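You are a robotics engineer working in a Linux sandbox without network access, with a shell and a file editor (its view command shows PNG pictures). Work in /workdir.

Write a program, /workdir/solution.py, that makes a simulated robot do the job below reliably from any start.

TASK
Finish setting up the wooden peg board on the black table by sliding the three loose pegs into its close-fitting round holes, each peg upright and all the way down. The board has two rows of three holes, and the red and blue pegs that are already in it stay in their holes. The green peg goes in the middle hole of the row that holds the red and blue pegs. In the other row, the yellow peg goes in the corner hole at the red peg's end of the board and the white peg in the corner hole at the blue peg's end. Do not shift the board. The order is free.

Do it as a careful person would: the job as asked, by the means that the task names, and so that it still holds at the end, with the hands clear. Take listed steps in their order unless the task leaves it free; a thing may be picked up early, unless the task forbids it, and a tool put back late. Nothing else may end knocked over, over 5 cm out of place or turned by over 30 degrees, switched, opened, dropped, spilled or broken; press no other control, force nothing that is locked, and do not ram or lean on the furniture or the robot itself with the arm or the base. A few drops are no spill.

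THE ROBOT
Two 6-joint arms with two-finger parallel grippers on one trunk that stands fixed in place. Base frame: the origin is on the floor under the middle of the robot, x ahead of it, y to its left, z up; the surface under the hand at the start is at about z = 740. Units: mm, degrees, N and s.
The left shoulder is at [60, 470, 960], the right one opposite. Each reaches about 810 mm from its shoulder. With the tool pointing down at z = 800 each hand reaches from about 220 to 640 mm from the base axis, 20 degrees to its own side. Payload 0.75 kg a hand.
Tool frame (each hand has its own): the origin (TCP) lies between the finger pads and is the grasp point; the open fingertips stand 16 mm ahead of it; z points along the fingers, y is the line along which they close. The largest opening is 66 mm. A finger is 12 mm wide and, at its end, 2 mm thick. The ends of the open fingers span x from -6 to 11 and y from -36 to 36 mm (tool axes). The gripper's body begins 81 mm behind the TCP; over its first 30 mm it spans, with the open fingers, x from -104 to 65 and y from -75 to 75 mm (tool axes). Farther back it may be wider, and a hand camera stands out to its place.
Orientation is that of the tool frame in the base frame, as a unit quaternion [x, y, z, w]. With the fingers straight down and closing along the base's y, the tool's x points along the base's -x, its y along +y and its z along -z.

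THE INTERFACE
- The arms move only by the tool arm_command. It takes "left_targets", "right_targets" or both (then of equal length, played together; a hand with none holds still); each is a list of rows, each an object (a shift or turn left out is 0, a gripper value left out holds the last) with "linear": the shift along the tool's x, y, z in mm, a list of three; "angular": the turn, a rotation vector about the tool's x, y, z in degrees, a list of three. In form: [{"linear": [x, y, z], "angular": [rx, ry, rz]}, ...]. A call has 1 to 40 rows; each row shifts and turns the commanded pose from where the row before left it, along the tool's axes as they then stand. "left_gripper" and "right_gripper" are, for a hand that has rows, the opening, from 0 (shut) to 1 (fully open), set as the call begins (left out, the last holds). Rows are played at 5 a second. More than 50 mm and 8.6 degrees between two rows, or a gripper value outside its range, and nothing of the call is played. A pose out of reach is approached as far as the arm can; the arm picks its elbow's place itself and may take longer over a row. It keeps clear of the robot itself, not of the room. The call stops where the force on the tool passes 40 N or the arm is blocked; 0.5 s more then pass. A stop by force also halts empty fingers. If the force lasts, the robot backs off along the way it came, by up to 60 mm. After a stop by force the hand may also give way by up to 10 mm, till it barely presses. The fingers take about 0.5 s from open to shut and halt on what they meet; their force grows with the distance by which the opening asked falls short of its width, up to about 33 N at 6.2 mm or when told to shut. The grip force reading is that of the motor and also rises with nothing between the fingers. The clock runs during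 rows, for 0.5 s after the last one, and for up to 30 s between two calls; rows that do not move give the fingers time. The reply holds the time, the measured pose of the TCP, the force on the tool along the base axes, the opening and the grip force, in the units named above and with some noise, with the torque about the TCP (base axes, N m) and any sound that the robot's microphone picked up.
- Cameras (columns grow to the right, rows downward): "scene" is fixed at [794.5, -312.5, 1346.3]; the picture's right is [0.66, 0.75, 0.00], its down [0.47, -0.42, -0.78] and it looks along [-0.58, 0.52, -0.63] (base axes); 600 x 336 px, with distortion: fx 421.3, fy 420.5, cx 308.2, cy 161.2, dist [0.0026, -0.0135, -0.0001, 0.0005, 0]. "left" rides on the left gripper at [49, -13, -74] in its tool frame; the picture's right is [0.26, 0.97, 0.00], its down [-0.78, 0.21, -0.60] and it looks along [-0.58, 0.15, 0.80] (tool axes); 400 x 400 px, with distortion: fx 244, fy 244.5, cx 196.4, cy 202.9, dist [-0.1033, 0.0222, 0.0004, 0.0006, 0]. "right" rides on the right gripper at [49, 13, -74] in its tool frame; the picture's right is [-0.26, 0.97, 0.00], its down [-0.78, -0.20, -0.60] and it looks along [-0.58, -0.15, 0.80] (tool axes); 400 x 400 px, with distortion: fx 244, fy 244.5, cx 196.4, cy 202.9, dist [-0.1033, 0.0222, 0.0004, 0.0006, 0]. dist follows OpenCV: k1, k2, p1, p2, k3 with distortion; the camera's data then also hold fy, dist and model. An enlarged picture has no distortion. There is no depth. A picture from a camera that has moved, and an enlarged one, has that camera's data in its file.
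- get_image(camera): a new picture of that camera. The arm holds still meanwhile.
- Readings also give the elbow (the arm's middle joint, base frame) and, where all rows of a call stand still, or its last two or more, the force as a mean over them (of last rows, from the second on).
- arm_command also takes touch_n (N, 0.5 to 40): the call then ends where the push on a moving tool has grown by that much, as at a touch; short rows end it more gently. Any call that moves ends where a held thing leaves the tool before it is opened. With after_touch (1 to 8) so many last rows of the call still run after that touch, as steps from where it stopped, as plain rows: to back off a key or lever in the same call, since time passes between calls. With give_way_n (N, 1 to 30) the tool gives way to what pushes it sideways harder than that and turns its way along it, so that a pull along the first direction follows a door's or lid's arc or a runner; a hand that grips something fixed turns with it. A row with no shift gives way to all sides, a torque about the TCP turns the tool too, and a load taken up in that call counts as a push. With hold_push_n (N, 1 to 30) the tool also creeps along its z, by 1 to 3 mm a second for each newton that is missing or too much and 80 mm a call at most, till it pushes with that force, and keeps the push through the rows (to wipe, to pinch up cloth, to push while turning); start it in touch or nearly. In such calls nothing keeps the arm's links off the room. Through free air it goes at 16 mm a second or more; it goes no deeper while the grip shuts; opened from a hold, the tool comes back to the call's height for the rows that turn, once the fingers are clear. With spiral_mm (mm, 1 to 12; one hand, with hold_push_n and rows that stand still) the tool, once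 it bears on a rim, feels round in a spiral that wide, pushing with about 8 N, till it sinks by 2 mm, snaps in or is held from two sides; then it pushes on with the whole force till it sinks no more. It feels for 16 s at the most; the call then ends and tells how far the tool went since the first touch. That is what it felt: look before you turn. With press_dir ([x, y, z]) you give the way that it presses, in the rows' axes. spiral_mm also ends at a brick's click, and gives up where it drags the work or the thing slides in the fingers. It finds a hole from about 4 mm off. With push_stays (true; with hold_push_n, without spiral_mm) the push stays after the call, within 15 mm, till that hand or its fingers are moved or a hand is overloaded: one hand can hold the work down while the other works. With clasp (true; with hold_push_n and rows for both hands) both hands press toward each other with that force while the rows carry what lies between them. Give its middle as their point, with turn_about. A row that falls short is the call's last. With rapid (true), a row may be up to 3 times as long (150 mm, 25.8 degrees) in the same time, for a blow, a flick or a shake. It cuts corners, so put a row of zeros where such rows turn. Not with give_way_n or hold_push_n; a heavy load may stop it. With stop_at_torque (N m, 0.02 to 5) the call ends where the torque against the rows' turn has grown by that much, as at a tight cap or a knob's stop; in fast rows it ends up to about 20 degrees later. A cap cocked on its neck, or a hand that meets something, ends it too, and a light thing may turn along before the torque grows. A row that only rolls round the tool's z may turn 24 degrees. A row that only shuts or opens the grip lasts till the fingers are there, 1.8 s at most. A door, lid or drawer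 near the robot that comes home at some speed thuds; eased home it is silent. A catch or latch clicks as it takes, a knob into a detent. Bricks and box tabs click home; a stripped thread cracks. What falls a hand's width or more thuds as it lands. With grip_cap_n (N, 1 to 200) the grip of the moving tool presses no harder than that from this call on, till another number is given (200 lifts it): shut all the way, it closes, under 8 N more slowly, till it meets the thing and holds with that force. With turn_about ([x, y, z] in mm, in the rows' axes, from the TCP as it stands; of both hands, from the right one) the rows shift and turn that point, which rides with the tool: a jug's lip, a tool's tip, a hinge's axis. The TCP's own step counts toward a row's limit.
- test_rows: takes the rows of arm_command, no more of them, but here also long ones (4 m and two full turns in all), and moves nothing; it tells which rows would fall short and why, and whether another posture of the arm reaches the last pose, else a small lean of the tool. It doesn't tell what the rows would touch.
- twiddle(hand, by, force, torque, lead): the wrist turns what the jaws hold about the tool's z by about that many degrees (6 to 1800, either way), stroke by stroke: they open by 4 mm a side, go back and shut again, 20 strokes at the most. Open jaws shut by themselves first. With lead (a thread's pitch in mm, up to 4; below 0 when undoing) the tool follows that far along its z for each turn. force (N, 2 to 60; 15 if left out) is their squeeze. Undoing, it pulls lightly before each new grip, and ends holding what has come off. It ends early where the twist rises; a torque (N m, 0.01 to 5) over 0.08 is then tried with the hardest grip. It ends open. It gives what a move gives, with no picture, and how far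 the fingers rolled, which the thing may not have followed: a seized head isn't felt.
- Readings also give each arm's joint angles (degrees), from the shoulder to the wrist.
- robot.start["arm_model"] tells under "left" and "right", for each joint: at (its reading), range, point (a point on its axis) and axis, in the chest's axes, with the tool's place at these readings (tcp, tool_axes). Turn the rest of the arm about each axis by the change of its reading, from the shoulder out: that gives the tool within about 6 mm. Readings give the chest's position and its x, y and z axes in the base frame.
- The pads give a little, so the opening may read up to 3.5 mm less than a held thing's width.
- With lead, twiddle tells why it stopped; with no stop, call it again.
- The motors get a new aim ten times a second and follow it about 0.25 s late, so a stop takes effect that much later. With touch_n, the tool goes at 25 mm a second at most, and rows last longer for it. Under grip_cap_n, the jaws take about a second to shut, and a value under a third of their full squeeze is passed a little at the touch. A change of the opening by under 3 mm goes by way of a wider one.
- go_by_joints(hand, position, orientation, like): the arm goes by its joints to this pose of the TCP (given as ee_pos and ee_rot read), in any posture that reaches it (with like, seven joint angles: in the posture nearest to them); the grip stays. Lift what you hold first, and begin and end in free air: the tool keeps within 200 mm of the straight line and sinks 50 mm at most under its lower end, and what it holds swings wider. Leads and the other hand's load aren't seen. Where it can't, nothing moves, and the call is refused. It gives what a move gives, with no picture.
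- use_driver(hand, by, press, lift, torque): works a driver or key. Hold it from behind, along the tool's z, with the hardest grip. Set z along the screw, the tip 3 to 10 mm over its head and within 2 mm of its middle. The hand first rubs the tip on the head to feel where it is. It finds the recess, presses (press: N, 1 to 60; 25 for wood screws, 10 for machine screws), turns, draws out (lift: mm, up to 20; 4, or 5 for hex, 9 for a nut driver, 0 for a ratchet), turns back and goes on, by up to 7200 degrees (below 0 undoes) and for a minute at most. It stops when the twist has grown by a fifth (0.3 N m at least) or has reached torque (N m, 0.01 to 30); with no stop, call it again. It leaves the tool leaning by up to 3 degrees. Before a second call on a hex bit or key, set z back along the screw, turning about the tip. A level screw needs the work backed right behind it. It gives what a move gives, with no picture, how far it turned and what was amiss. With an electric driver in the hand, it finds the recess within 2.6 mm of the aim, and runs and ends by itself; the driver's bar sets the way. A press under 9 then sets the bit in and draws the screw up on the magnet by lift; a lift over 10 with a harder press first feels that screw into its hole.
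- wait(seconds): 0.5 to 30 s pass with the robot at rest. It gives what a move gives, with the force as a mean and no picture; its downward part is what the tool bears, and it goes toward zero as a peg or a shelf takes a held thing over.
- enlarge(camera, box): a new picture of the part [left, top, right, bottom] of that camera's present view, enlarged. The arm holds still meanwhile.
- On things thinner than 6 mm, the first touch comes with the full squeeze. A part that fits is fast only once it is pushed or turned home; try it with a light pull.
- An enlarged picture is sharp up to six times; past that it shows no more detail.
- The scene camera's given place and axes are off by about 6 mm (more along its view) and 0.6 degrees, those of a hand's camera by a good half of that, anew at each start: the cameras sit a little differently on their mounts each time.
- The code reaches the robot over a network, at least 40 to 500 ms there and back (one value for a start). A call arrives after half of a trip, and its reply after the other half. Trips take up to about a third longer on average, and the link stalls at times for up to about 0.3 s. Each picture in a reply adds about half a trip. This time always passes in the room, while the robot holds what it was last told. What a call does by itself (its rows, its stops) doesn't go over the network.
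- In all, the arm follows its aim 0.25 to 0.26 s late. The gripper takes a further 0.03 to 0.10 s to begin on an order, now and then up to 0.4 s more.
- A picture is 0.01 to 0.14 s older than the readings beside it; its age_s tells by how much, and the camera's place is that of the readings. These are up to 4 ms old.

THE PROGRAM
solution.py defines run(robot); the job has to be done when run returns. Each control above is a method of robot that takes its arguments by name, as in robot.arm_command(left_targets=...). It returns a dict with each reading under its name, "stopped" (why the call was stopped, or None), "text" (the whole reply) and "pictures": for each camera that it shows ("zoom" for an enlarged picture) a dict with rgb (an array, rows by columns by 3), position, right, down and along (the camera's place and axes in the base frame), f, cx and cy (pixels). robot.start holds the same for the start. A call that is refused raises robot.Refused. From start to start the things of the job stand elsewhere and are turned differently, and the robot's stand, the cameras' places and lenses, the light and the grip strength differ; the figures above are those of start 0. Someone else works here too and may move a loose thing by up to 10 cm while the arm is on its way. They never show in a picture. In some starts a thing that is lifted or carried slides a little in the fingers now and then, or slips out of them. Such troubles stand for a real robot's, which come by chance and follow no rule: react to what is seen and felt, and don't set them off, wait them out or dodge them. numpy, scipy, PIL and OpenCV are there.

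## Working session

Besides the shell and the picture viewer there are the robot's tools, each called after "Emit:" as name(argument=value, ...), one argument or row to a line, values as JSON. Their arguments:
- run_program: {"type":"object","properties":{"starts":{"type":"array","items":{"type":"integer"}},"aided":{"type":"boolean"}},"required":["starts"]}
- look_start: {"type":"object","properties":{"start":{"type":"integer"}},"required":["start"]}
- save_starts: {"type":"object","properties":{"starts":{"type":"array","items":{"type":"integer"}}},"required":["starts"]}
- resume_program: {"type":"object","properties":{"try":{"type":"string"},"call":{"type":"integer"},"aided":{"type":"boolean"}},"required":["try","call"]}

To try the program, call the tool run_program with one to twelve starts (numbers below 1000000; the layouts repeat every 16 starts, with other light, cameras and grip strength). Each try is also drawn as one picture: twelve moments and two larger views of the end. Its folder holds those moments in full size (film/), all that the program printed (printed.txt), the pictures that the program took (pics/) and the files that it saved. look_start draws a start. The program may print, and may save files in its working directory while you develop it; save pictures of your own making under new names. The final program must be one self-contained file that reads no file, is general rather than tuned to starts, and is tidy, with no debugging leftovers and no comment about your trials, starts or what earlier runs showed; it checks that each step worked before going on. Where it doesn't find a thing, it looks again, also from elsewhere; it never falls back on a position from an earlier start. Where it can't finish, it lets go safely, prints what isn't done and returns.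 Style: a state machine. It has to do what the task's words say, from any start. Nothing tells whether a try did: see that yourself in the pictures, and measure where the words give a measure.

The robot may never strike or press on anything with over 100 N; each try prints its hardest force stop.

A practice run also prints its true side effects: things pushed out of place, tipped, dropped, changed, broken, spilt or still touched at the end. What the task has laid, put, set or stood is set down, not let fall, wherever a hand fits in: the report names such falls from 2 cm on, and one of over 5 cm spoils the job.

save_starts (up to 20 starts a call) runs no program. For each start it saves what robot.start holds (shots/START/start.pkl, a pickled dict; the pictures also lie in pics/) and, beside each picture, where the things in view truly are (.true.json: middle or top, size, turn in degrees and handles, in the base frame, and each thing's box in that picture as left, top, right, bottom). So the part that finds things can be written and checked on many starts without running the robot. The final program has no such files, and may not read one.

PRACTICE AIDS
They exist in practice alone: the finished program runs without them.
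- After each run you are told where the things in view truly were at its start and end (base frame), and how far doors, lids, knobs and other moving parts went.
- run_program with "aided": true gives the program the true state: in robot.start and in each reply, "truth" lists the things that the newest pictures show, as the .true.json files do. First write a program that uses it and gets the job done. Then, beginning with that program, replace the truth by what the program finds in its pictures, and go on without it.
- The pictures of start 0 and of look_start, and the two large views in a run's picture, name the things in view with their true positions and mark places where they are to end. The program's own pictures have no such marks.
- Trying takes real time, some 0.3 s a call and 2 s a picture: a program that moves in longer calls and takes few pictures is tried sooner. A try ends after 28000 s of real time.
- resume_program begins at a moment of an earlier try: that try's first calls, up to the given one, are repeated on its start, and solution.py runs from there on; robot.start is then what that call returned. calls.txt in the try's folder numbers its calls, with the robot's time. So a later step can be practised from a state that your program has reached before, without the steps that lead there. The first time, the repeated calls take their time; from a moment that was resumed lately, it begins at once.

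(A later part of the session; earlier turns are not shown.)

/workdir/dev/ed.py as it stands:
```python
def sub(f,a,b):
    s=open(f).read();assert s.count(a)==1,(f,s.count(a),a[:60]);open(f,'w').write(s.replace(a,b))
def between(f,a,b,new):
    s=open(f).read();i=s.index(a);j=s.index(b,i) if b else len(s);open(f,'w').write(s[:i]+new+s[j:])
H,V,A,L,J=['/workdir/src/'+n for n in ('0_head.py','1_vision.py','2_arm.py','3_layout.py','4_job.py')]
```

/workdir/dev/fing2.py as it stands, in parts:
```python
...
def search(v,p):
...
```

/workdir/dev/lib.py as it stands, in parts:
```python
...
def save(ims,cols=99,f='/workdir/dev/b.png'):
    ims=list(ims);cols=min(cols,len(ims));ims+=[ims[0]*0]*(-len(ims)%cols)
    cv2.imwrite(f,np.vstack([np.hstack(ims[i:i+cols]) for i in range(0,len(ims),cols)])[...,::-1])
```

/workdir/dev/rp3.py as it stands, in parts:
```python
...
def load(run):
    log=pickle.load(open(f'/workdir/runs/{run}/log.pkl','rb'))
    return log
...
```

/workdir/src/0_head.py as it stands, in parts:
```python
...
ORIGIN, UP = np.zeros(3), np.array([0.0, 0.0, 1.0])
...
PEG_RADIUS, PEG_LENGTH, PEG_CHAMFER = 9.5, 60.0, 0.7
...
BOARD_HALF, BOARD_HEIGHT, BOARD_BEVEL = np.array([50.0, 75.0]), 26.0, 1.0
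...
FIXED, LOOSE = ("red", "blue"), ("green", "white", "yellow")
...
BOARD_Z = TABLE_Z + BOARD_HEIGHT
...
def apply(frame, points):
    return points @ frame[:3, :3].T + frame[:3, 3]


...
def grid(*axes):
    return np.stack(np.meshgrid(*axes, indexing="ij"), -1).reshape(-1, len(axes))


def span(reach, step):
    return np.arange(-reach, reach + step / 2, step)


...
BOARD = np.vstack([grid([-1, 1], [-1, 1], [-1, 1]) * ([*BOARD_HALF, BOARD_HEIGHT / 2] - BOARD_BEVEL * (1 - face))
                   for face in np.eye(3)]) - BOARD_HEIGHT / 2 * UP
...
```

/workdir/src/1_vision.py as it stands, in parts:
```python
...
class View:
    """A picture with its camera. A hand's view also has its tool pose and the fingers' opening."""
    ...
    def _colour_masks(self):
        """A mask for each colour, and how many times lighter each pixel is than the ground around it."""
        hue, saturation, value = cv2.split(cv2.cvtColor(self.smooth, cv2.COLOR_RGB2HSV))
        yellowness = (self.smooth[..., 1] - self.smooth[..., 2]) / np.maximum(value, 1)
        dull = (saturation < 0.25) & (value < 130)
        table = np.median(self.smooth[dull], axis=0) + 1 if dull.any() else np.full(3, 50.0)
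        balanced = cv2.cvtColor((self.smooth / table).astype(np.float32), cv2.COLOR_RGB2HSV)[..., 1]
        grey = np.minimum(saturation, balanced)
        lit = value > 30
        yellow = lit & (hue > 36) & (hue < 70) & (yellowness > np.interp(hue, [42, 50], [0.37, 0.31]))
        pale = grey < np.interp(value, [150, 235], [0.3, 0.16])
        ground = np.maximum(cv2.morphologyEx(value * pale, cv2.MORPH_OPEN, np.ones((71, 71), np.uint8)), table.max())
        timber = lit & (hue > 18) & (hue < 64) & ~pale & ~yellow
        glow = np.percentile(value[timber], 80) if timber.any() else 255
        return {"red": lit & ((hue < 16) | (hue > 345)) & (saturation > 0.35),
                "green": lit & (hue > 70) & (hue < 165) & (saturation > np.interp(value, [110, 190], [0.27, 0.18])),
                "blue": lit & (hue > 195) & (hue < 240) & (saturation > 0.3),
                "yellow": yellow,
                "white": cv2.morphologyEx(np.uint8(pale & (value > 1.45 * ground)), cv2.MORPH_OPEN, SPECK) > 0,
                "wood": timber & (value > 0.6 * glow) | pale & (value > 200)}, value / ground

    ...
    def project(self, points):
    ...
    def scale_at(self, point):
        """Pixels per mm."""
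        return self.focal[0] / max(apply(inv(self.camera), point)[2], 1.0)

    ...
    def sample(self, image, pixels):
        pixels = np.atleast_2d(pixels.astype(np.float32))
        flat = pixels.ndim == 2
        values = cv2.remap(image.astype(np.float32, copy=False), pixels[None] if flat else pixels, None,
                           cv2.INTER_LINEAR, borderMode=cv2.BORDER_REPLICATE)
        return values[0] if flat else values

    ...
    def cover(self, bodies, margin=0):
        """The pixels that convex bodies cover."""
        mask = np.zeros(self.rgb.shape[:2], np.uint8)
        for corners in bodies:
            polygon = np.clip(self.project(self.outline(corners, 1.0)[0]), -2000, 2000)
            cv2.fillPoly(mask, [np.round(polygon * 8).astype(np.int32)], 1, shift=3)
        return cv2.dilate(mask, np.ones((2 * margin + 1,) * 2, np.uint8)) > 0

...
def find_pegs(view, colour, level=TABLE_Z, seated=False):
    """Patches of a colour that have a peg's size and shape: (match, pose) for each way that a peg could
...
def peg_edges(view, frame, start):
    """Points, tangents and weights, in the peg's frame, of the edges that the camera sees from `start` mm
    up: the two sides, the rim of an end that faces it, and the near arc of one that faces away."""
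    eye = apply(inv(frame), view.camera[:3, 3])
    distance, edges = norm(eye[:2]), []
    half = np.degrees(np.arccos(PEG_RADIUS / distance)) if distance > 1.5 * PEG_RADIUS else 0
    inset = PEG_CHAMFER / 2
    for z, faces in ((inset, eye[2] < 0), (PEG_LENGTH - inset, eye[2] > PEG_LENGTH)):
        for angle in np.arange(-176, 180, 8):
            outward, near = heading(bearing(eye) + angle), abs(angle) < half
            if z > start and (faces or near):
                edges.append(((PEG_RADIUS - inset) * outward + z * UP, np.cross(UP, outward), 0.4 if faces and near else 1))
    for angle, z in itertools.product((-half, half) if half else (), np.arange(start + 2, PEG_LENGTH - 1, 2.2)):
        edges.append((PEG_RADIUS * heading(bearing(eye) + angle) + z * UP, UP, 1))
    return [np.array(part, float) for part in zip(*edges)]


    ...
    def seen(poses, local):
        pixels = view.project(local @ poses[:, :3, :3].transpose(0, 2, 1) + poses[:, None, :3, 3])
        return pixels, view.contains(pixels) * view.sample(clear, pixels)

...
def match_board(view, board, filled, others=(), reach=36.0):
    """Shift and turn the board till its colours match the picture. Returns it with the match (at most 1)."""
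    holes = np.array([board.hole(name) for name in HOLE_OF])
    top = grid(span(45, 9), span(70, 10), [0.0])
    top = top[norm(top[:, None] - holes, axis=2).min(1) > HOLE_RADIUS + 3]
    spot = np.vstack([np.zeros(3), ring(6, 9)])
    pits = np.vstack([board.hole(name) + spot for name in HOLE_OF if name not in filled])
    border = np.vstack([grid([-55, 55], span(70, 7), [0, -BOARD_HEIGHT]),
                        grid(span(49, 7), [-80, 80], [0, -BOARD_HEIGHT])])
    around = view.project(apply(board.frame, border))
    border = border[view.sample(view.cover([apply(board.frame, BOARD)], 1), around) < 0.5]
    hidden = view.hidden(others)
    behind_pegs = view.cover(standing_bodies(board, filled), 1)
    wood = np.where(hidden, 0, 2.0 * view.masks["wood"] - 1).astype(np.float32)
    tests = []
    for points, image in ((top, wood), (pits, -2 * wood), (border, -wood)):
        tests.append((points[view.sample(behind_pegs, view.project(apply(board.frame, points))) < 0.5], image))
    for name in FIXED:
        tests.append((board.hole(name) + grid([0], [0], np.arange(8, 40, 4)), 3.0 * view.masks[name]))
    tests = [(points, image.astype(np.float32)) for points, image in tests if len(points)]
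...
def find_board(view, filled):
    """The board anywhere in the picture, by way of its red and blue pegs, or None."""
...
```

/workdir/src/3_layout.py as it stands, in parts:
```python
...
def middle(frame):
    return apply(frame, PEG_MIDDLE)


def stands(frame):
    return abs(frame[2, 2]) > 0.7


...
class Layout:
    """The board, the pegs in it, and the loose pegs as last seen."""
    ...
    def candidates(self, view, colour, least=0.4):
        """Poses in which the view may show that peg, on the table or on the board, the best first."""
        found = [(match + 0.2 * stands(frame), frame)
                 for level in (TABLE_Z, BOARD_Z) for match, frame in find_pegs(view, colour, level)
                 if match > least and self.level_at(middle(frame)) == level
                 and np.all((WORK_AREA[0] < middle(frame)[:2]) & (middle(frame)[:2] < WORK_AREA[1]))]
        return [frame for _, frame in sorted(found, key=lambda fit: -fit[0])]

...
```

```bash
cd /workdir; cat > dev/q20.py <<'EOF'
import glob,re,numpy as np,sys
np.set_printoptions(suppress=True,precision=1,linewidth=200)
def vec(s): return np.array([float(x) for x in s.split()])
HO=dict(green=(1,0),yellow=(-1,1),white=(-1,-1))
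for d in sorted(sum([glob.glob(f'runs/{r}_start*') for r in sys.argv[1:]],[])):
    L=open(d+'/trace.txt').read().splitlines()
    prev=False
    for i,l in enumerate(L):
        m=re.match(r'\[\d+\] (enter) (\w+) (\w+) tcp \[([^\]]*)\]',l)
        if not m: continue
        st,col,side,tcp=m.groups();tcp=vec(tcp)
        u=tcp[:2]-[60,470 if side=='left' else -470];r=np.linalg.norm(u);u/=r;t=np.array([-u[1],u[0]])
        fits=[];b=None
        for k in L[i+2:]:
            mm=re.search(r'fit_peg v\d+ \w+ \[([^\]]*)\] d\[([^\]]*)\] ax\[([^\]]*)\] ag (\S+)',k)
            if mm: fits.append((float(mm.group(4)),vec(mm.group(1)),vec(mm.group(2))))
            mm=re.search(r'fit_board v\d+ \[([^\]]*)\] n\[([^\]]*)\] yaw (\S+)',k)
            if mm: b=vec(mm.group(1));y=np.radians(float(mm.group(3)));n=np.radians(vec(mm.group(2)))
            mm=re.match(r'\[\d+\] (\w+) ',k)
            if mm: nxt=mm.group(1);break
        if nxt!='insert' or prev:
            o=np.array([24*HO[col][0],48*HO[col][1]]);o=np.array([[np.cos(y),-np.sin(y)],[np.sin(y),np.cos(y)]])@o
            h=b+np.r_[o,-n@o]
            print(d[5:],col,side,nxt,*[f"{a:.2f} {np.r_[(p-h)[:2]@u,(p-h)[:2]@t,(p-h)[2]]} dz {dd[2]} |" for a,p,dd in fits])
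        prev=nxt!='insert'
EOF
python3 dev/q20.py 015 016 021
python3 - <<'EOF'
import pickle,cv2,numpy as np
L=pickle.load(open('/workdir/runs/021_start104/log.pkl','rb'))
a=L[110][1]['rgb'];b=L[53][1]['rgb']
a=cv2.resize(a,None,fx=1.5,fy=1.5);b=cv2.resize(b,(504,504))
cv2.imwrite('/workdir/dev/a.png',np.hstack([a,b])[...,::-1])
EOF
```

```text
015_start15 white right lift 0.80 [-2.2  2.7  0.3] dz 1.4 | 0.70 [-1.7  2.4  0.6] dz 1.7 |
015_start15 white right lift 0.95 [-0.8  2.5 -0.8] dz 0.3 | 0.85 [-1.6  3.9 -0.4] dz 0.7 |
015_start15 white right insert 0.72 [ 1.4 -1.2 -6.5] dz -0.3 | 0.66 [ 1.8 -1.2 -6.5] dz -0.2 |
016_start17 yellow left lift 0.44 [ 1.2  0.9 -2.3] dz 1.9 | 0.85 [-2.3 -0.4 -0.3] dz 3.9 |
016_start17 yellow left insert 0.63 [-2.  -0.4 -5.4] dz -0.9 | 0.65 [ 1.7  0.9 -4.6] dz -0.1 |
016_start20 white right lift 0.32 [-0.4  1.5 -1.8] dz 1.4 | 0.64 [-1.4  1.7  4. ] dz 7.2 |
016_start20 white right lift 0.86 [-0.1  0.2 -3.5] dz -0.5 | 0.76 [ 0.5 -0.3 -3.1] dz -0.1 |
016_start20 white right insert 0.91 [ 0.4 -0.5 -7. ] dz -0.3 | 0.86 [ 0.7 -0.9 -6.4] dz 0.2 |
016_start23 green right lift 0.32 [-0.2  0.3 -6.5] dz -1.7 | 0.75 [-1.5  0.6 -0.8] dz 4.1 |
016_start23 green right insert 0.61 [-2.5  0.3 -7.7] dz -0.5 | 0.49 [ 2.6  0.9 -6.9] dz 0.3 |
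016_start26 yellow left lift 0.43 [-2.7  1.7 -7.8] dz -1.0 | 0.78 [-3.1  1.4  0.7] dz 7.4 |
016_start26 yellow left insert 0.88 [ 0.4  0.2 -7.2] dz -0.4 | 0.70 [ 2.5  1.4 -5.7] dz 1.1 |
021_start101 white right lift 0.79 [ 0.7  1.2 -1.6] dz 0.9 | 0.75 [ 0.1  1.2 -1.7] dz 0.8 |
021_start101 white right lift 0.80 [ 1.   0.5 -0.7] dz 3.2 | 0.74 [-0.5  1.  -1.2] dz 2.7 |
021_start101 white right lift 0.37 [-0.8  1.3 -8.3] dz -0.1 | 0.68 [-1.3  1.6  0.3] dz 8.6 |
021_start101 white right insert 0.85 [-0.  -0.4 -4.5] dz 0.1 | 0.69 [ 0.4 -0.5 -4.6] dz 0.1 |
021_start106 green right lift 0.34 [-0.7 -0.2 -3.7] dz 1.9 | 0.77 [-2.1  0.3  0.2] dz 5.8 |
021_start106 green right lift 0.32 [-3.2  1.  -7.3] dz -1.6 | 0.81 [-2.5  0.6  0.5] dz 6.2 |
021_start106 green right insert 0.84 [-3.  -1.1 -8.2] dz -1.0 | 0.42 [ 1.1  0.1 -3.5] dz 3.7 |
021_start107 white right lift 0.83 [ 1.1 -0.5 -3.7] dz 0.3 | 0.70 [ 0.8 -0.3 -3.4] dz 0.6 |
021_start107 white right insert 0.85 [-0.7  0.9 -5.7] dz -0.5 | 0.88 [ 0.8 -0.6 -4.5] dz 0.7 |
```

View /workdir/dev/a.png

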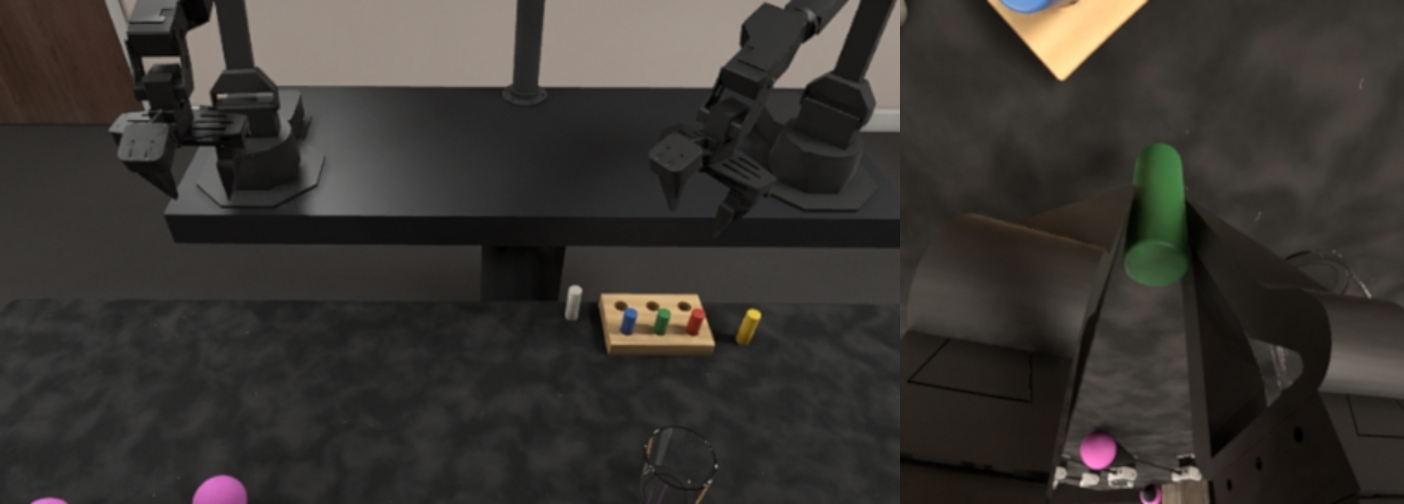

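```bash
cd /workdir; cat dev/lib.py; cat dev/t_scene.py | head -50
```

```text
import os;os.environ['OMP_NUM_THREADS']='1';os.environ['OPENBLAS_NUM_THREADS']='1'
import glob,pickle,json,time,sys
exec(''.join(open(f).read() for f in sorted(glob.glob('/workdir/src/*.py'))))
np.set_printoptions(suppress=True,linewidth=200,precision=2)
def overlay(v,pts_list,box,k=4,gain=1.0,gamma=1.0):
    l,t,r,b=box;im=(255*np.clip(v.rgb[t:b,l:r]/255.*gain,0,1)**gamma).astype(np.uint8);im=cv2.resize(im,None,fx=k,fy=k,interpolation=cv2.INTER_CUBIC)
    for pts,col in pts_list:
        for p in v.project(pts): cv2.circle(im,tuple(np.round(((p-[l,t]+.5)*k-.5)*8).astype(int)),7,col,-1,cv2.LINE_AA,3)
    return im
def save(ims,cols=99,f='/workdir/dev/b.png'):
    ims=list(ims);cols=min(cols,len(ims));ims+=[ims[0]*0]*(-len(ims)%cols)
    cv2.imwrite(f,np.vstack([np.hstack(ims[i:i+cols]) for i in range(0,len(ims),cols)])[...,::-1])
exec(open('/workdir/dev/lib.py').read())
for s in sorted(int(x.split('/')[-1]) for x in glob.glob('/workdir/shots/*')):
    d=pickle.load(open(f'/workdir/shots/{s}/start.pkl','rb'));t0=time.time()
    th=json.load(open(f'/workdir/shots/{s}/pics/000_scene.true.json'))['things']
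    pegs=np.array([t['centre'] for t in th if t['name']=='wooden peg']);B=np.array([t['centre'] for t in th if t['name']=='peg board'][0])
    v=View(d['pictures']['scene']);L=Layout();b=L.board=find_board(v,FIXED)
    if b is None: print(s,'NO BOARD');continue
    e=b.frame[:2,3]-B[:2];out=f'{s:2d} m{match_board(v,b,FIXED,reach=4)[1]:.2f}';bad=0
    for c in LOOSE:
        f=L.candidates(v,c,.6)
        if not f: out+=f' | {c} NONE';bad=1;continue
        m=middle(f[0]);ee=norm(pegs[:,:2]-m[:2]+e,axis=1).min()
        iou=max(x[0] for x in find_pegs(v,c) if norm(middle(x[1])-m)<20)
        far=sum(norm(middle(x)-m)>60 for x in f)
        out+=f' | {c[0]} {iou:.2f} e{ee:.0f} {"up" if stands(f[0]) else "LY"} o{far}'
        bad|=ee>12 or not stands(f[0]) or far>0 or iou<.7
    if bad:print(out)
```

```bash
cd /workdir; cat > dev/q21.py <<'EOF'
exec(open('/workdir/dev/lib.py').read())
def mk(d):
    R=d['camera'][:3,:3]
    v=View(dict(rgb=d['rgb'],f=d['focal'][0],fy=d['focal'][1],cx=d['centre'][0],cy=d['centre'][1],dist=d['dist'],right=R[:,0],down=R[:,1],along=R[:,2],position=d['camera'][:3,3]))
    v.tool,v.opening=d['tool'],d['opening'];return v
_mb=match_board;seen=[]
def match_board(*a,**k):
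    r=_mb(*a,**k);seen.append(r);return r
if __name__=='__main__':
  for d in sorted(sum([glob.glob(f'runs/{r}') for r in sys.argv[1:]],[])):
    L=pickle.load(open(d+'/log.pkl','rb'));out=[]
    for k,e in L:
        if k=='find_board' and L[e['view']][1]['tool'] is None:
            v=mk(L[e['view']][1]);seen.clear();b=find_board(v,e['args'][0])
            m={s:max([x[1] for x in seen if x[0].red_side==s],default=0) for s in (1,-1)}
            out.append(f"{m[1]:.2f}/{m[-1]:.2f}"+('*' if m[1]<m[-1]+.1 else ''))
    print(d[5:],*out)
EOF
python3 dev/q21.py '021_*' '016_*'
```

```text
016_start16 0.89/0.51 0.89/0.51 0.83/0.50 0.82/0.48 0.81/0.45
016_start17 0.88/0.53 0.89/0.52 0.84/0.48 0.82/0.45
016_start18 0.89/0.50 0.89/0.50 0.84/0.44 0.82/0.43
016_start19 0.87/0.50 0.88/0.50 0.82/0.50 0.80/0.47 0.81/0.47
016_start20 0.78/0.48 0.79/0.47 0.72/0.45 0.72/0.44
016_start21 0.87/0.50 0.87/0.49 0.82/0.48 0.81/0.44 0.81/0.45
016_start22 0.88/0.45 0.88/0.46 0.83/0.45 0.82/0.43 0.81/0.43
016_start23 0.89/0.51 0.88/0.51 0.84/0.45 0.83/0.42 0.82/0.42
016_start26 0.89/0.51 0.89/0.51 0.84/0.50 0.83/0.46 0.83/0.46
016_start31 0.89/0.52 0.89/0.51 0.83/0.45 0.82/0.45 0.81/0.46
021_start100 0.87/0.44 0.87/0.45 0.85/0.39 0.83/0.39
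021_start101 0.89/0.48 0.89/0.48 0.84/0.49 0.82/0.45 0.82/0.45
021_start102 0.00/0.00* 0.00/0.00* 0.76/0.38 0.75/0.35 0.83/0.43
021_start103 0.89/0.51 0.89/0.51 0.83/0.49 0.82/0.45 0.82/0.45
021_start104 0.62/0.52 0.65/0.52 0.54/0.56* 0.59/0.53*
021_start105 0.84/0.47 0.84/0.46 0.78/0.38 0.74/0.37 0.75/0.36
021_start106 0.88/0.50 0.88/0.50 0.84/0.46 0.82/0.43 0.82/0.43
021_start107 0.89/0.45 0.89/0.45 0.86/0.41 0.85/0.40 0.85/0.39
021_start108 0.89/0.51 0.87/0.48 0.82/0.46 0.80/0.42 0.82/0.44
021_start109 0.89/0.53 0.89/0.53 0.84/0.52 0.83/0.49 0.83/0.50
021_start110 0.89/0.52 0.89/0.52 0.84/0.51 0.83/0.48 0.83/0.48
021_start111 0.85/0.48 0.85/0.45 0.78/0.43 0.74/0.40 0.74/0.42
```

```bash
cd /workdir; cat > dev/q22.py <<'EOF'
__name__='x';exec(open('/workdir/dev/q21.py').read())
COL=dict(red=(255,0,0),green=(0,255,0),blue=(0,80,255),yellow=(255,255,0),white=(255,255,255),wood=(150,90,30))
def maskim(v):
    im=np.zeros_like(v.rgb)
    for c in ('wood','white','yellow','red','green','blue'): im[v.masks[c]]=COL[c]
    return im
ims=[]
for d,B in (('021_start102',(280,45,766)),('021_start104',(330,169,766)),('021_start111',(280,5,766)),('016_start20',None)):
    L=pickle.load(open('runs/'+d+'/log.pkl','rb'))
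    e=[e for k,e in L if k=='find_board'][0];v=mk(L[e['view']][1])
    c=v.project(np.array(B,float) if B else e['res'][1][:3,3]).astype(int)
    crop=lambda im:cv2.resize(cv2.copyMakeBorder(im,80,80,80,80,0)[c[1]+80-45:c[1]+80+45,c[0]:c[0]+160],None,fx=4,fy=4,interpolation=cv2.INTER_NEAREST)
    ims+=[crop(v.rgb),crop(maskim(v))]
save(ims,2)
EOF
python3 dev/q22.py; head -12 runs/021_start102/trace.txt | cut -c1-200
```

```text
[0] survey None left tcp [ 334.8  116.  1050.4] w 65.9 
[6]       ~ travel want [-267.7  201.7  -50.4] err [-1.2 -2.6  4.6] [0.9 1.  0.1] b 0.3 -0.0 -0.1 -0.4 -0.0 0.4 tr 1.05 F5
[10]       ~ travel want [-183.  -162.4  -41.4] err [1.8 0.8 3.8] [-0.7  1.  -0.1] b 0.1 -0.2 0.0 -0.3 0.1 0.2 tr 1.11 F4
[10]     find_board v6 None
[14]       ~ travel want [ -23.2 -192.7  -24.6] err [ 0.1  0.3 -0.9] [-0.2 -0.1  0.1] b 0.2 -0.1 -0.1 -0.3 -0.0 0.4 tr 1.03 F3
[14]     find_board v11 None
[18]       ~ travel want [ 161.8 -177.6    0.9] err [-0.1  0.7 -2.9] [-0.3  0.1 -0.2] b 0.2 -0.2 -0.2 -0.2 0.0 0.3 tr 0.98 F4
[18]     find_board v16 [289.8  58.  766. ]
[18] choose None left tcp [290.4  20.6 977.1] w 65.9 
[18]     loose {'green': ([340.0, -134.0, 770.0], 'up'), 'white': ([265.0, -197.0, 770.0], 'up'), 'yellow': ([303.0, 191.0, 770.0], 'up')} []
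[18] inspect green right tcp [ 330.8 -449.4 1003.8] w 66.0 grip [12.6 -0.  47.6] 15.0
[25]       ~ travel want [-365.1  231.6   22.9] err [-0.4  0.2  2.9] [0.6 0.3 0.2] b 0.4 -0.0 -0.1 -0.5 -0.0 0.7 tr 0.99 F5
```

View /workdir/dev/b.png

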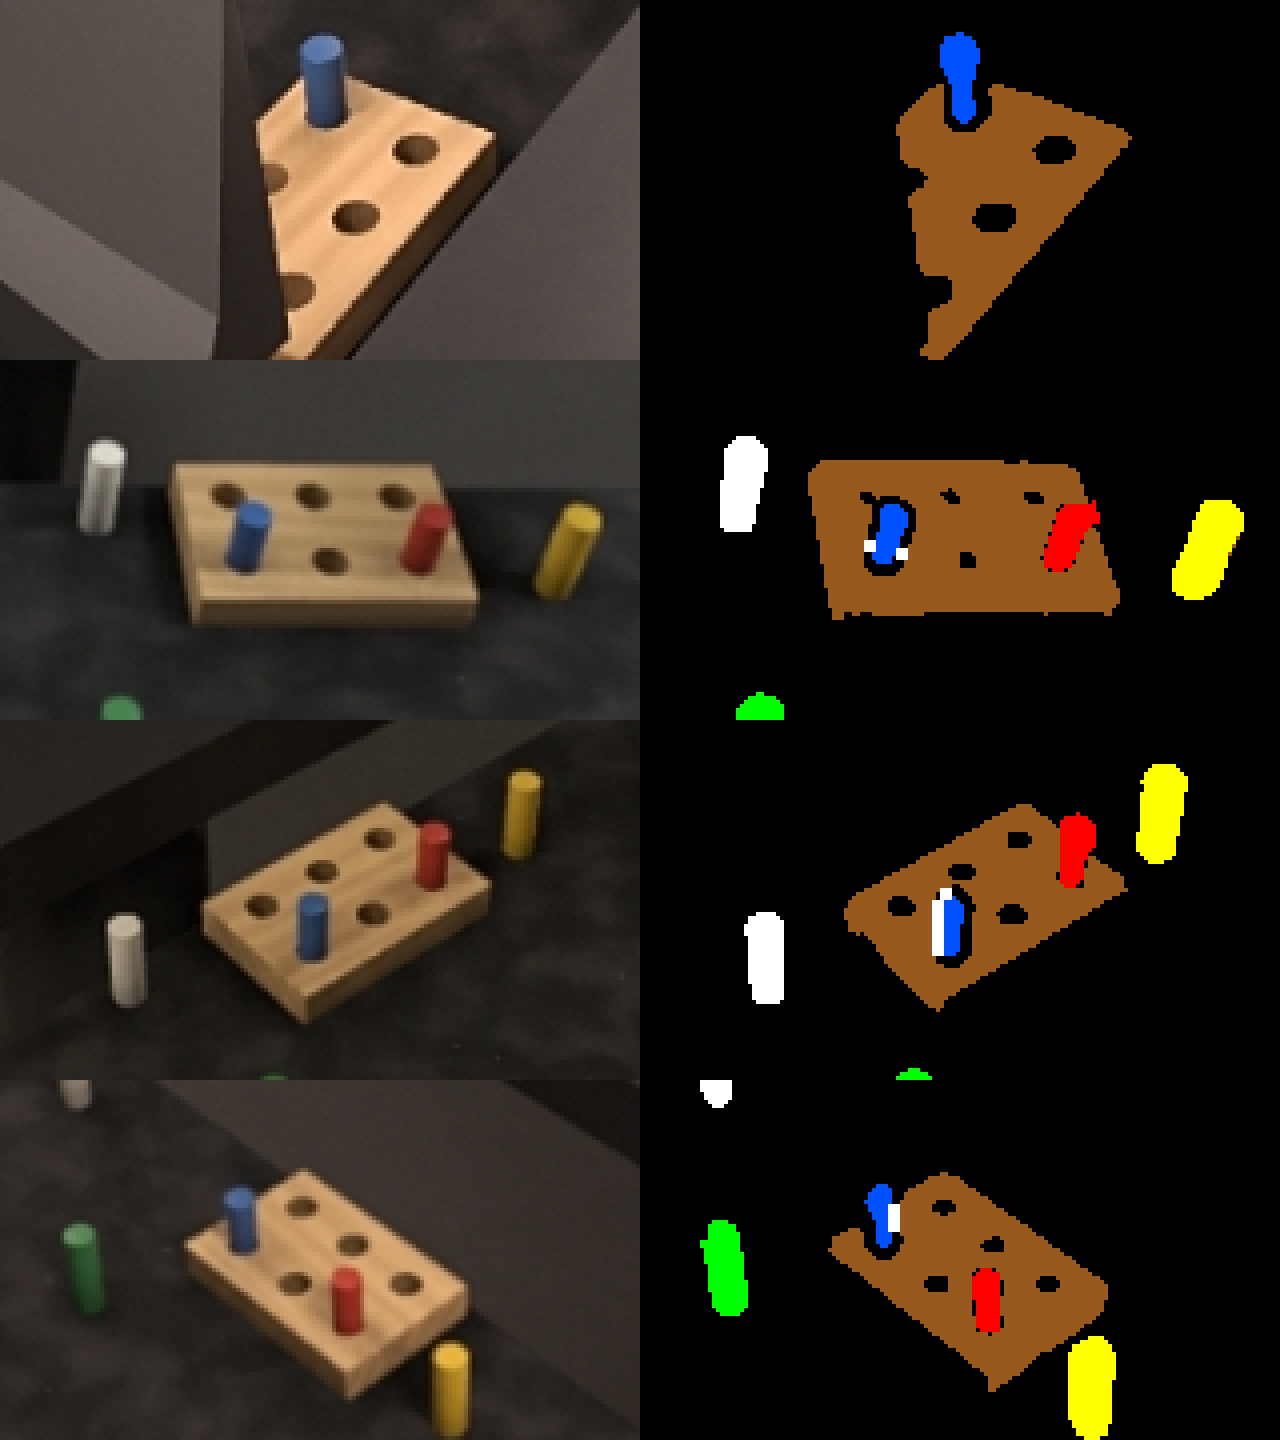

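Emit:
save_starts(
  starts=[200,201,202,203,204,205,206,207,208,209,210,211,212,213,214,215,216,217,218,219],
)

```text
shots/200: start.pkl, pics/000_scene.true.json, pics/000_right.true.json, pics/000_left.true.json
shots/201: start.pkl, pics/000_scene.true.json, pics/000_right.true.json, pics/000_left.true.json
shots/202: start.pkl, pics/000_scene.true.json, pics/000_right.true.json, pics/000_left.true.json
shots/203: start.pkl, pics/000_scene.true.json, pics/000_right.true.json, pics/000_left.true.json
shots/204: start.pkl, pics/000_scene.true.json, pics/000_right.true.json, pics/000_left.true.json
shots/205: start.pkl, pics/000_scene.true.json, pics/000_right.true.json, pics/000_left.true.json
shots/206: start.pkl, pics/000_scene.true.json, pics/000_right.true.json, pics/000_left.true.json
shots/207: start.pkl, pics/000_scene.true.json, pics/000_right.true.json, pics/000_left.true.json
shots/208: start.pkl, pics/000_scene.true.json, pics/000_right.true.json, pics/000_left.true.json
shots/209: start.pkl, pics/000_scene.true.json, pics/000_right.true.json, pics/000_left.true.json
shots/210: start.pkl, pics/000_scene.true.json, pics/000_right.true.json, pics/000_left.true.json
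shots/211: start.pkl, pics/000_scene.true.json, pics/000_right.true.json, pics/000_left.true.json
shots/212: start.pkl, pics/000_scene.true.json, pics/000_right.true.json, pics/000_left.true.json
shots/213: start.pkl, pics/000_scene.true.json, pics/000_right.true.json, pics/000_left.true.json
shots/214: start.pkl, pics/000_scene.true.json, pics/000_right.true.json, pics/000_left.true.json
shots/215: start.pkl, pics/000_scene.true.json, pics/000_right.true.json, pics/000_left.true.json
shots/216: start.pkl, pics/000_scene.true.json, pics/000_right.true.json, pics/000_left.true.json
shots/217: start.pkl, pics/000_scene.true.json, pics/000_right.true.json, pics/000_left.true.json
shots/218: start.pkl, pics/000_scene.true.json, pics/000_right.true.json, pics/000_left.true.json
shots/219: start.pkl, pics/000_scene.true.json, pics/000_right.true.json, pics/000_left.true.json
```

Emit:
save_starts(
  starts=[220,221,222,223,224,225,226,227,228,229,230,231,232,233,234,235,236,237,238,239],
)

```text
shots/220: start.pkl, pics/000_scene.true.json, pics/000_right.true.json, pics/000_left.true.json
shots/221: start.pkl, pics/000_scene.true.json, pics/000_right.true.json, pics/000_left.true.json
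shots/222: start.pkl, pics/000_scene.true.json, pics/000_right.true.json, pics/000_left.true.json
shots/223: start.pkl, pics/000_scene.true.json, pics/000_right.true.json, pics/000_left.true.json
shots/224: start.pkl, pics/000_scene.true.json, pics/000_right.true.json, pics/000_left.true.json
shots/225: start.pkl, pics/000_scene.true.json, pics/000_right.true.json, pics/000_left.true.json
shots/226: start.pkl, pics/000_scene.true.json, pics/000_right.true.json, pics/000_left.true.json
shots/227: start.pkl, pics/000_scene.true.json, pics/000_right.true.json, pics/000_left.true.json
shots/228: start.pkl, pics/000_scene.true.json, pics/000_right.true.json, pics/000_left.true.json
shots/229: start.pkl, pics/000_scene.true.json, pics/000_right.true.json, pics/000_left.true.json
shots/230: start.pkl, pics/000_scene.true.json, pics/000_right.true.json, pics/000_left.true.json
shots/231: start.pkl, pics/000_scene.true.json, pics/000_right.true.json, pics/000_left.true.json
shots/232: start.pkl, pics/000_scene.true.json, pics/000_right.true.json, pics/000_left.true.json
shots/233: start.pkl, pics/000_scene.true.json, pics/000_right.true.json, pics/000_left.true.json
shots/234: start.pkl, pics/000_scene.true.json, pics/000_right.true.json, pics/000_left.true.json
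shots/235: start.pkl, pics/000_scene.true.json, pics/000_right.true.json, pics/000_left.true.json
shots/236: start.pkl, pics/000_scene.true.json, pics/000_right.true.json, pics/000_left.true.json
shots/237: start.pkl, pics/000_scene.true.json, pics/000_right.true.json, pics/000_left.true.json
shots/238: start.pkl, pics/000_scene.true.json, pics/000_right.true.json, pics/000_left.true.json
shots/239: start.pkl, pics/000_scene.true.json, pics/000_right.true.json, pics/000_left.true.json
```

Emit:
save_starts(
  starts=[240,241,242,243,244,245,246,247,248,249,250,251,252,253,254,255,256,257,258,259],
)

```text
shots/240: start.pkl, pics/000_scene.true.json, pics/000_right.true.json, pics/000_left.true.json
shots/241: start.pkl, pics/000_scene.true.json, pics/000_right.true.json, pics/000_left.true.json
shots/242: start.pkl, pics/000_scene.true.json, pics/000_right.true.json, pics/000_left.true.json
shots/243: start.pkl, pics/000_scene.true.json, pics/000_right.true.json, pics/000_left.true.json
shots/244: start.pkl, pics/000_scene.true.json, pics/000_right.true.json, pics/000_left.true.json
shots/245: start.pkl, pics/000_scene.true.json, pics/000_right.true.json, pics/000_left.true.json
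shots/246: start.pkl, pics/000_scene.true.json, pics/000_right.true.json, pics/000_left.true.json
shots/247: start.pkl, pics/000_scene.true.json, pics/000_right.true.json, pics/000_left.true.json
shots/248: start.pkl, pics/000_scene.true.json, pics/000_right.true.json, pics/000_left.true.json
shots/249: start.pkl, pics/000_scene.true.json, pics/000_right.true.json, pics/000_left.true.json
shots/250: start.pkl, pics/000_scene.true.json, pics/000_right.true.json, pics/000_left.true.json
shots/251: start.pkl, pics/000_scene.true.json, pics/000_right.true.json, pics/000_left.true.json
shots/252: start.pkl, pics/000_scene.true.json, pics/000_right.true.json, pics/000_left.true.json
shots/253: start.pkl, pics/000_scene.true.json, pics/000_right.true.json, pics/000_left.true.json
shots/254: start.pkl, pics/000_scene.true.json, pics/000_right.true.json, pics/000_left.true.json
shots/255: start.pkl, pics/000_scene.true.json, pics/000_right.true.json, pics/000_left.true.json
shots/256: start.pkl, pics/000_scene.true.json, pics/000_right.true.json, pics/000_left.true.json
shots/257: start.pkl, pics/000_scene.true.json, pics/000_right.true.json, pics/000_left.true.json
shots/258: start.pkl, pics/000_scene.true.json, pics/000_right.true.json, pics/000_left.true.json
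shots/259: start.pkl, pics/000_scene.true.json, pics/000_right.true.json, pics/000_left.true.json
```

```bash
cd /workdir; nproc; cat > dev/t_scene2.py <<'EOF'
__name__='x';exec(open('/workdir/dev/q21.py').read())
import re,inspect,textwrap
src=open('/workdir/src/1_vision.py').read()
th_=sys.argv[1]
keep=match_board
exec(src.replace('value > 0.6 * glow',f'value > {th_} * glow'));_mb=match_board;match_board=keep
res=[]
for s in sorted(int(x.split('/')[-1]) for x in glob.glob('/workdir/shots/*')):
    d=pickle.load(open(f'/workdir/shots/{s}/start.pkl','rb'))
    v=View(d['pictures']['scene']);seen.clear();b=find_board(v,FIXED)
    m={k:max([x[1] for x in seen if x[0].red_side==k],default=0) for k in (1,-1)}
    res.append((m[1]-m[-1],m[1],s))
res.sort();print(th_,[(s,round(float(a),2),round(float(b),2)) for a,b,s in res[:8]],np.mean(res,0))
EOF
for t in 0.6 0.7 0.76; do python3 dev/t_scene2.py $t & done; python3 dev/t_scene.py; wait
```

```text
2
 1 m0.88 | g 0.90 e3 up o0 | w 0.66 e6 up o0 | y 0.94 e1 up o0
19 m0.86 | g 0.69 e10 up o0 | w 0.81 e9 up o2 | y 0.93 e1 up o0
32 m0.89 | g 0.87 e1 up o0 | w 0.90 e1 up o1 | y 0.81 e3 up o0
201 m0.89 | g 0.94 e2 up o0 | w 0.62 e43 LY o0 | y 0.87 e1 up o0
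208 m0.88 | g 0.91 e2 up o0 | w 0.89 e4 up o4 | y 0.85 e3 up o0Traceback (most recent call last):
  File "/workdir/dev/t_scene2.py", line 10, in <module>
    v=View(d['pictures']['scene']);seen.clear();b=find_board(v,FIXED)
                                                  ~~~~~~~~~~^^^^^^^^^
  File "<string>", line 364, in find_board
  File "<string>", line 8, in match_board
  File "<string>", line 326, in match_board
  File "<string>", line 83, in sample
cv2.error: OpenCV(4.12.0) /io/opencv/modules/imgproc/src/imgwarp.cpp:1703: error: (-215:Assertion failed) !_map1.empty() in function 'remap'

Traceback (most recent call last):
  File "/workdir/dev/t_scene2.py", line 10, in <module>
    v=View(d['pictures']['scene']);seen.clear();b=find_board(v,FIXED)
                                                  ~~~~~~~~~~^^^^^^^^^
  File "<string>", line 364, in find_board
  File "<string>", line 8, in match_board
  File "<string>", line 326, in match_board
  File "<string>", line 83, in sample
cv2.error: OpenCV(4.12.0) /io/opencv/modules/imgproc/src/imgwarp.cpp:1703: error: (-215:Assertion failed) !_map1.empty() in function 'remap'

Traceback (most recent call last):
  File "/workdir/dev/t_scene2.py", line 10, in <module>
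    v=View(d['pictures']['scene']);seen.clear();b=find_board(v,FIXED)
                                                  ~~~~~~~~~~^^^^^^^^^
  File "<string>", line 364, in find_board
  File "<string>", line 8, in match_board
  File "<string>", line 326, in match_board
  File "<string>", line 83, in sample
cv2.error: OpenCV(4.12.0) /io/opencv/modules/imgproc/src/imgwarp.cpp:1703: error: (-215:Assertion failed) !_map1.empty() in function 'remap'

Traceback (most recent call last):
  File "/workdir/dev/t_scene.py", line 6, in <module>
    v=View(d['pictures']['scene']);L=Layout();b=L.board=find_board(v,FIXED)
                                                        ~~~~~~~~~~^^^^^^^^^
  File "<string>", line 541, in find_board
  File "<string>", line 503, in match_board
  File "<string>", line 260, in sample
cv2.error: OpenCV(4.12.0) /io/opencv/modules/imgproc/src/imgwarp.cpp:1703: error: (-215:Assertion failed) !_map1.empty() in function 'remap'
```

```bash
cd /workdir; cat > /tmp/f.py <<'EOF'
exec(open('/workdir/dev/lib.py').read())
ims=[]
for s in range(200,260):
    d=pickle.load(open(f'/workdir/shots/{s}/start.pkl','rb'))
    v=View(d['pictures']['scene'])
    try: b=find_board(v,FIXED)
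    except cv2.error:
        print(s,v.camera[:3,3],[[ (round(m,2),f[:3,3]) for m,f in find_pegs(v,c,BOARD_Z,True)] for c in FIXED]);ims.append(v.rgb);continue
    if b is None or s==201: print(s,b);ims.append(v.rgb)
save(ims,2)
EOF
python3 /tmp/f.py
```

```text
201 <__main__.Board object at 0x7f448715eb50>
211 [-166.4 -485.9 1801.4] [[(np.float64(0.72), array([300.56, 116.14, 746.  ])), (np.float64(0.37), array([968.  , 303.42, 746.  ]))], [(np.float64(0.55), array([299.79,  18.91, 746.  ])), (np.float64(0.3), array([740.45, 374.74, 746.  ])), (np.float64(0.22), array([1017.07,  213.66,  746.  ]))]]
```

View /workdir/dev/b.png

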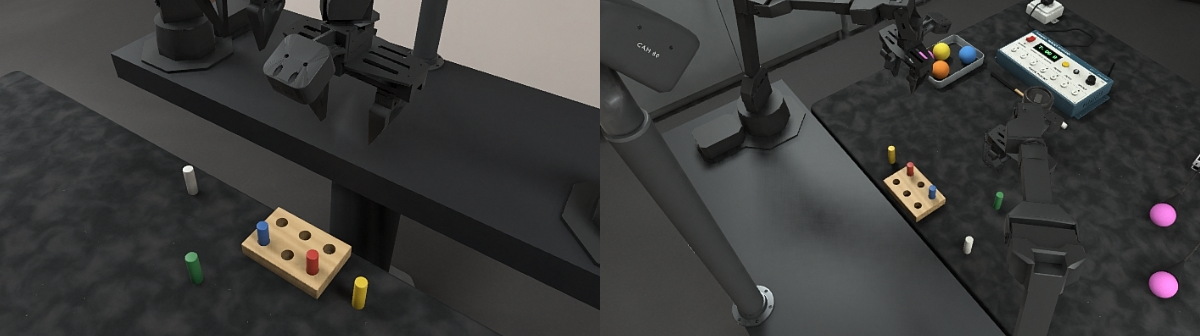

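```bash
cd /workdir; cat > /tmp/e.py <<'EOF'
exec(open('/workdir/dev/ed.py').read())
sub(V,'''        pixels = np.atleast_2d(pixels.astype(np.float32))
        flat = pixels.ndim == 2
''','''        if not pixels.size:
            return np.zeros(pixels.shape[:-1] + image.shape[2:])
        pixels = np.atleast_2d(pixels.astype(np.float32))
        flat = pixels.ndim == 2
''')
sub(V,'''    border = np.vstack([grid([-55, 55], span(70, 7), [0, -BOARD_HEIGHT]),
                        grid(span(49, 7), [-80, 80], [0, -BOARD_HEIGHT])])
    around = view.project(apply(board.frame, border))
    border = border[view.sample(view.cover([apply(board.frame, BOARD)], 1), around) < 0.5]
''','''    x, y = BOARD_HALF + np.clip(3.5 / view.scale_at(board.frame[:3, 3]), 5, 12)
    border = np.vstack([grid([-x, x], span(70, 7), [0, -BOARD_HEIGHT]), grid(span(49, 7), [-y, y], [0, -BOARD_HEIGHT])])
    body = view.cover([apply(board.frame, BOARD)], 1)
    border = border[view.sample(body, view.project(apply(board.frame, border))) < 0.5]
''')
sub(V,'''                edges.append(((PEG_RADIUS - inset) * outward + z * UP, np.cross(UP, outward), 0.4 if faces and near else 1))
''','''                weight = 0.4 if faces and near else 1
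                edges.append(((PEG_RADIUS - inset) * outward + z * UP, np.cross(UP, outward), weight))
''')
EOF
python3 /tmp/e.py; for t in 0.6 0.7 0.76; do python3 dev/t_scene2.py $t & done; python3 dev/t_scene.py; wait
```

```text
0.76 [(2, 0.34, 0.87), (247, 0.34, 0.87), (200, 0.34, 0.88), (245, 0.34, 0.86), (6, 0.34, 0.86), (7, 0.35, 0.74), (241, 0.35, 0.88), (17, 0.35, 0.88)] [  0.39   0.87 150.  ]
0.6 [(221, 0.34, 0.82), (20, 0.35, 0.82), (2, 0.35, 0.89), (200, 0.35, 0.89), (5, 0.36, 0.87), (247, 0.36, 0.89), (241, 0.36, 0.88), (245, 0.36, 0.89)] [  0.39   0.88 150.  ]
0.7 [(2, 0.35, 0.88), (200, 0.35, 0.89), (247, 0.35, 0.89), (257, 0.35, 0.89), (241, 0.35, 0.88), (5, 0.36, 0.87), (245, 0.36, 0.89), (6, 0.36, 0.88)] [  0.39   0.88 150.  ]
 1 m0.89 | g 0.90 e3 up o0 | w 0.66 e6 up o0 | y 0.94 e1 up o0
19 m0.87 | g 0.69 e10 up o0 | w 0.81 e9 up o2 | y 0.93 e1 up o0
32 m0.89 | g 0.87 e1 up o0 | w 0.90 e1 up o1 | y 0.81 e3 up o0
201 m0.89 | g 0.94 e2 up o0 | w 0.62 e43 LY o0 | y 0.87 e1 up o0
208 m0.88 | g 0.91 e2 up o0 | w 0.89 e4 up o4 | y 0.85 e3 up o0
213 m0.87 | g 0.85 e3 up o0 | w 0.92 e2 up o4 | y 0.84 e6 up o0
221 m0.82 | g 0.97 e8 up o0 | w 0.93 e13 up o0 | y 0.87 e2 up o0
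230 m0.89 | g 0.92 e1 up o0 | white NONE | y 0.93 e3 up o0
243 m0.88 | g 0.85 e7 up o0 | w 0.76 e13 up o0 | y 0.90 e2 up o0
245 m0.89 | g 0.89 e6 up o0 | w 0.65 e13 up o0 | y 0.88 e2 up o0
249 m0.88 | g 0.96 e5 up o0 | w 0.80 e14 up o0 | y 0.89 e1 up o0
251 m0.86 | g 0.91 e2 up o0 | w 0.93 e2 up o4 | y 0.91 e3 up o0
258 m0.88 | g 0.92 e5 up o0 | w 0.89 e7 up o4 | y 0.86 e2 up o0
```

```bash
cd /workdir; sed -i 's/value > 0.6 \* glow/value > 0.68 * glow/' src/1_vision.py; python3 dev/q21.py '021_start104' '016_start20' '021_start105'; cat > /tmp/f.py <<'EOF'
exec(open('/workdir/dev/lib.py').read())
ims=[]
for s in (230,201,245,208,213,251):
    d=pickle.load(open(f'/workdir/shots/{s}/start.pkl','rb'))
    v=View(d['pictures']['scene']);L=Layout();L.board=find_board(v,FIXED)
    im=v.rgb.copy()
    for f in L.candidates(v,'white',.6): cv2.circle(im,tuple(v.project(middle(f)).astype(int)),18,(255,0,255),1)
    print(s,[(round(m,2),middle(f).round()[:2].tolist(),stands(f)) for m,f in find_pegs(v,'white')[:6]])
    ims.append(im)
save(ims,2)
EOF
python3 /tmp/f.py
```

```text
016_start20 0.86/0.47 0.87/0.48 0.82/0.43 0.80/0.41
021_start104 0.75/0.52 0.80/0.52 0.66/0.56* 0.64/0.53
021_start105 0.86/0.48 0.86/0.48 0.81/0.40 0.78/0.40 0.78/0.39
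230 [(np.float64(0.74), [873.0, -610.0], np.False_), (np.float64(0.71), [871.0, -607.0], np.False_), (np.float64(0.68), [873.0, -611.0], np.False_), (np.float64(0.65), [1009.0, -336.0], np.False_), (np.float64(0.64), [870.0, -609.0], np.False_), (np.float64(0.63), [939.0, -463.0], np.False_)]
201 [(np.float64(0.74), [-419.0, 334.0], np.False_), (np.float64(0.72), [-419.0, 334.0], np.False_), (np.float64(0.71), [-418.0, 333.0], np.False_), (np.float64(0.68), [-418.0, 337.0], np.False_), (np.float64(0.66), [-420.0, 338.0], np.False_), (np.float64(0.66), [-419.0, 337.0], np.False_)]
245 [(np.float64(0.73), [1082.0, -321.0], np.False_), (np.float64(0.7), [1084.0, -323.0], np.False_), (np.float64(0.68), [1083.0, -323.0], np.False_), (np.float64(0.68), [1087.0, -326.0], np.False_), (np.float64(0.67), [1084.0, -321.0], np.False_), (np.float64(0.67), [1082.0, -320.0], np.False_)]
208 [(np.float64(0.89), [406.0, -83.0], np.True_), (np.float64(0.81), [697.0, -7.0], np.False_), (np.float64(0.8), [390.0, -106.0], np.False_), (np.float64(0.78), [386.0, -112.0], np.False_), (np.float64(0.76), [695.0, -7.0], np.False_), (np.float64(0.76), [-473.0, 132.0], np.False_)]
213 [(np.float64(0.92), [911.0, 232.0], np.False_), (np.float64(0.92), [913.0, 231.0], np.False_), (np.float64(0.92), [335.0, -31.0], np.True_), (np.float64(0.92), [915.0, 228.0], np.False_), (np.float64(0.91), [912.0, 213.0], np.True_), (np.float64(0.9), [911.0, 214.0], np.True_)]
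251 [(np.float64(0.93), [405.0, -138.0], np.True_), (np.float64(0.87), [393.0, -121.0], np.False_), (np.float64(0.79), [691.0, 291.0], np.False_), (np.float64(0.78), [691.0, 291.0], np.False_), (np.float64(0.75), [391.0, -119.0], np.False_), (np.float64(0.75), [402.0, -136.0], np.True_)]
```

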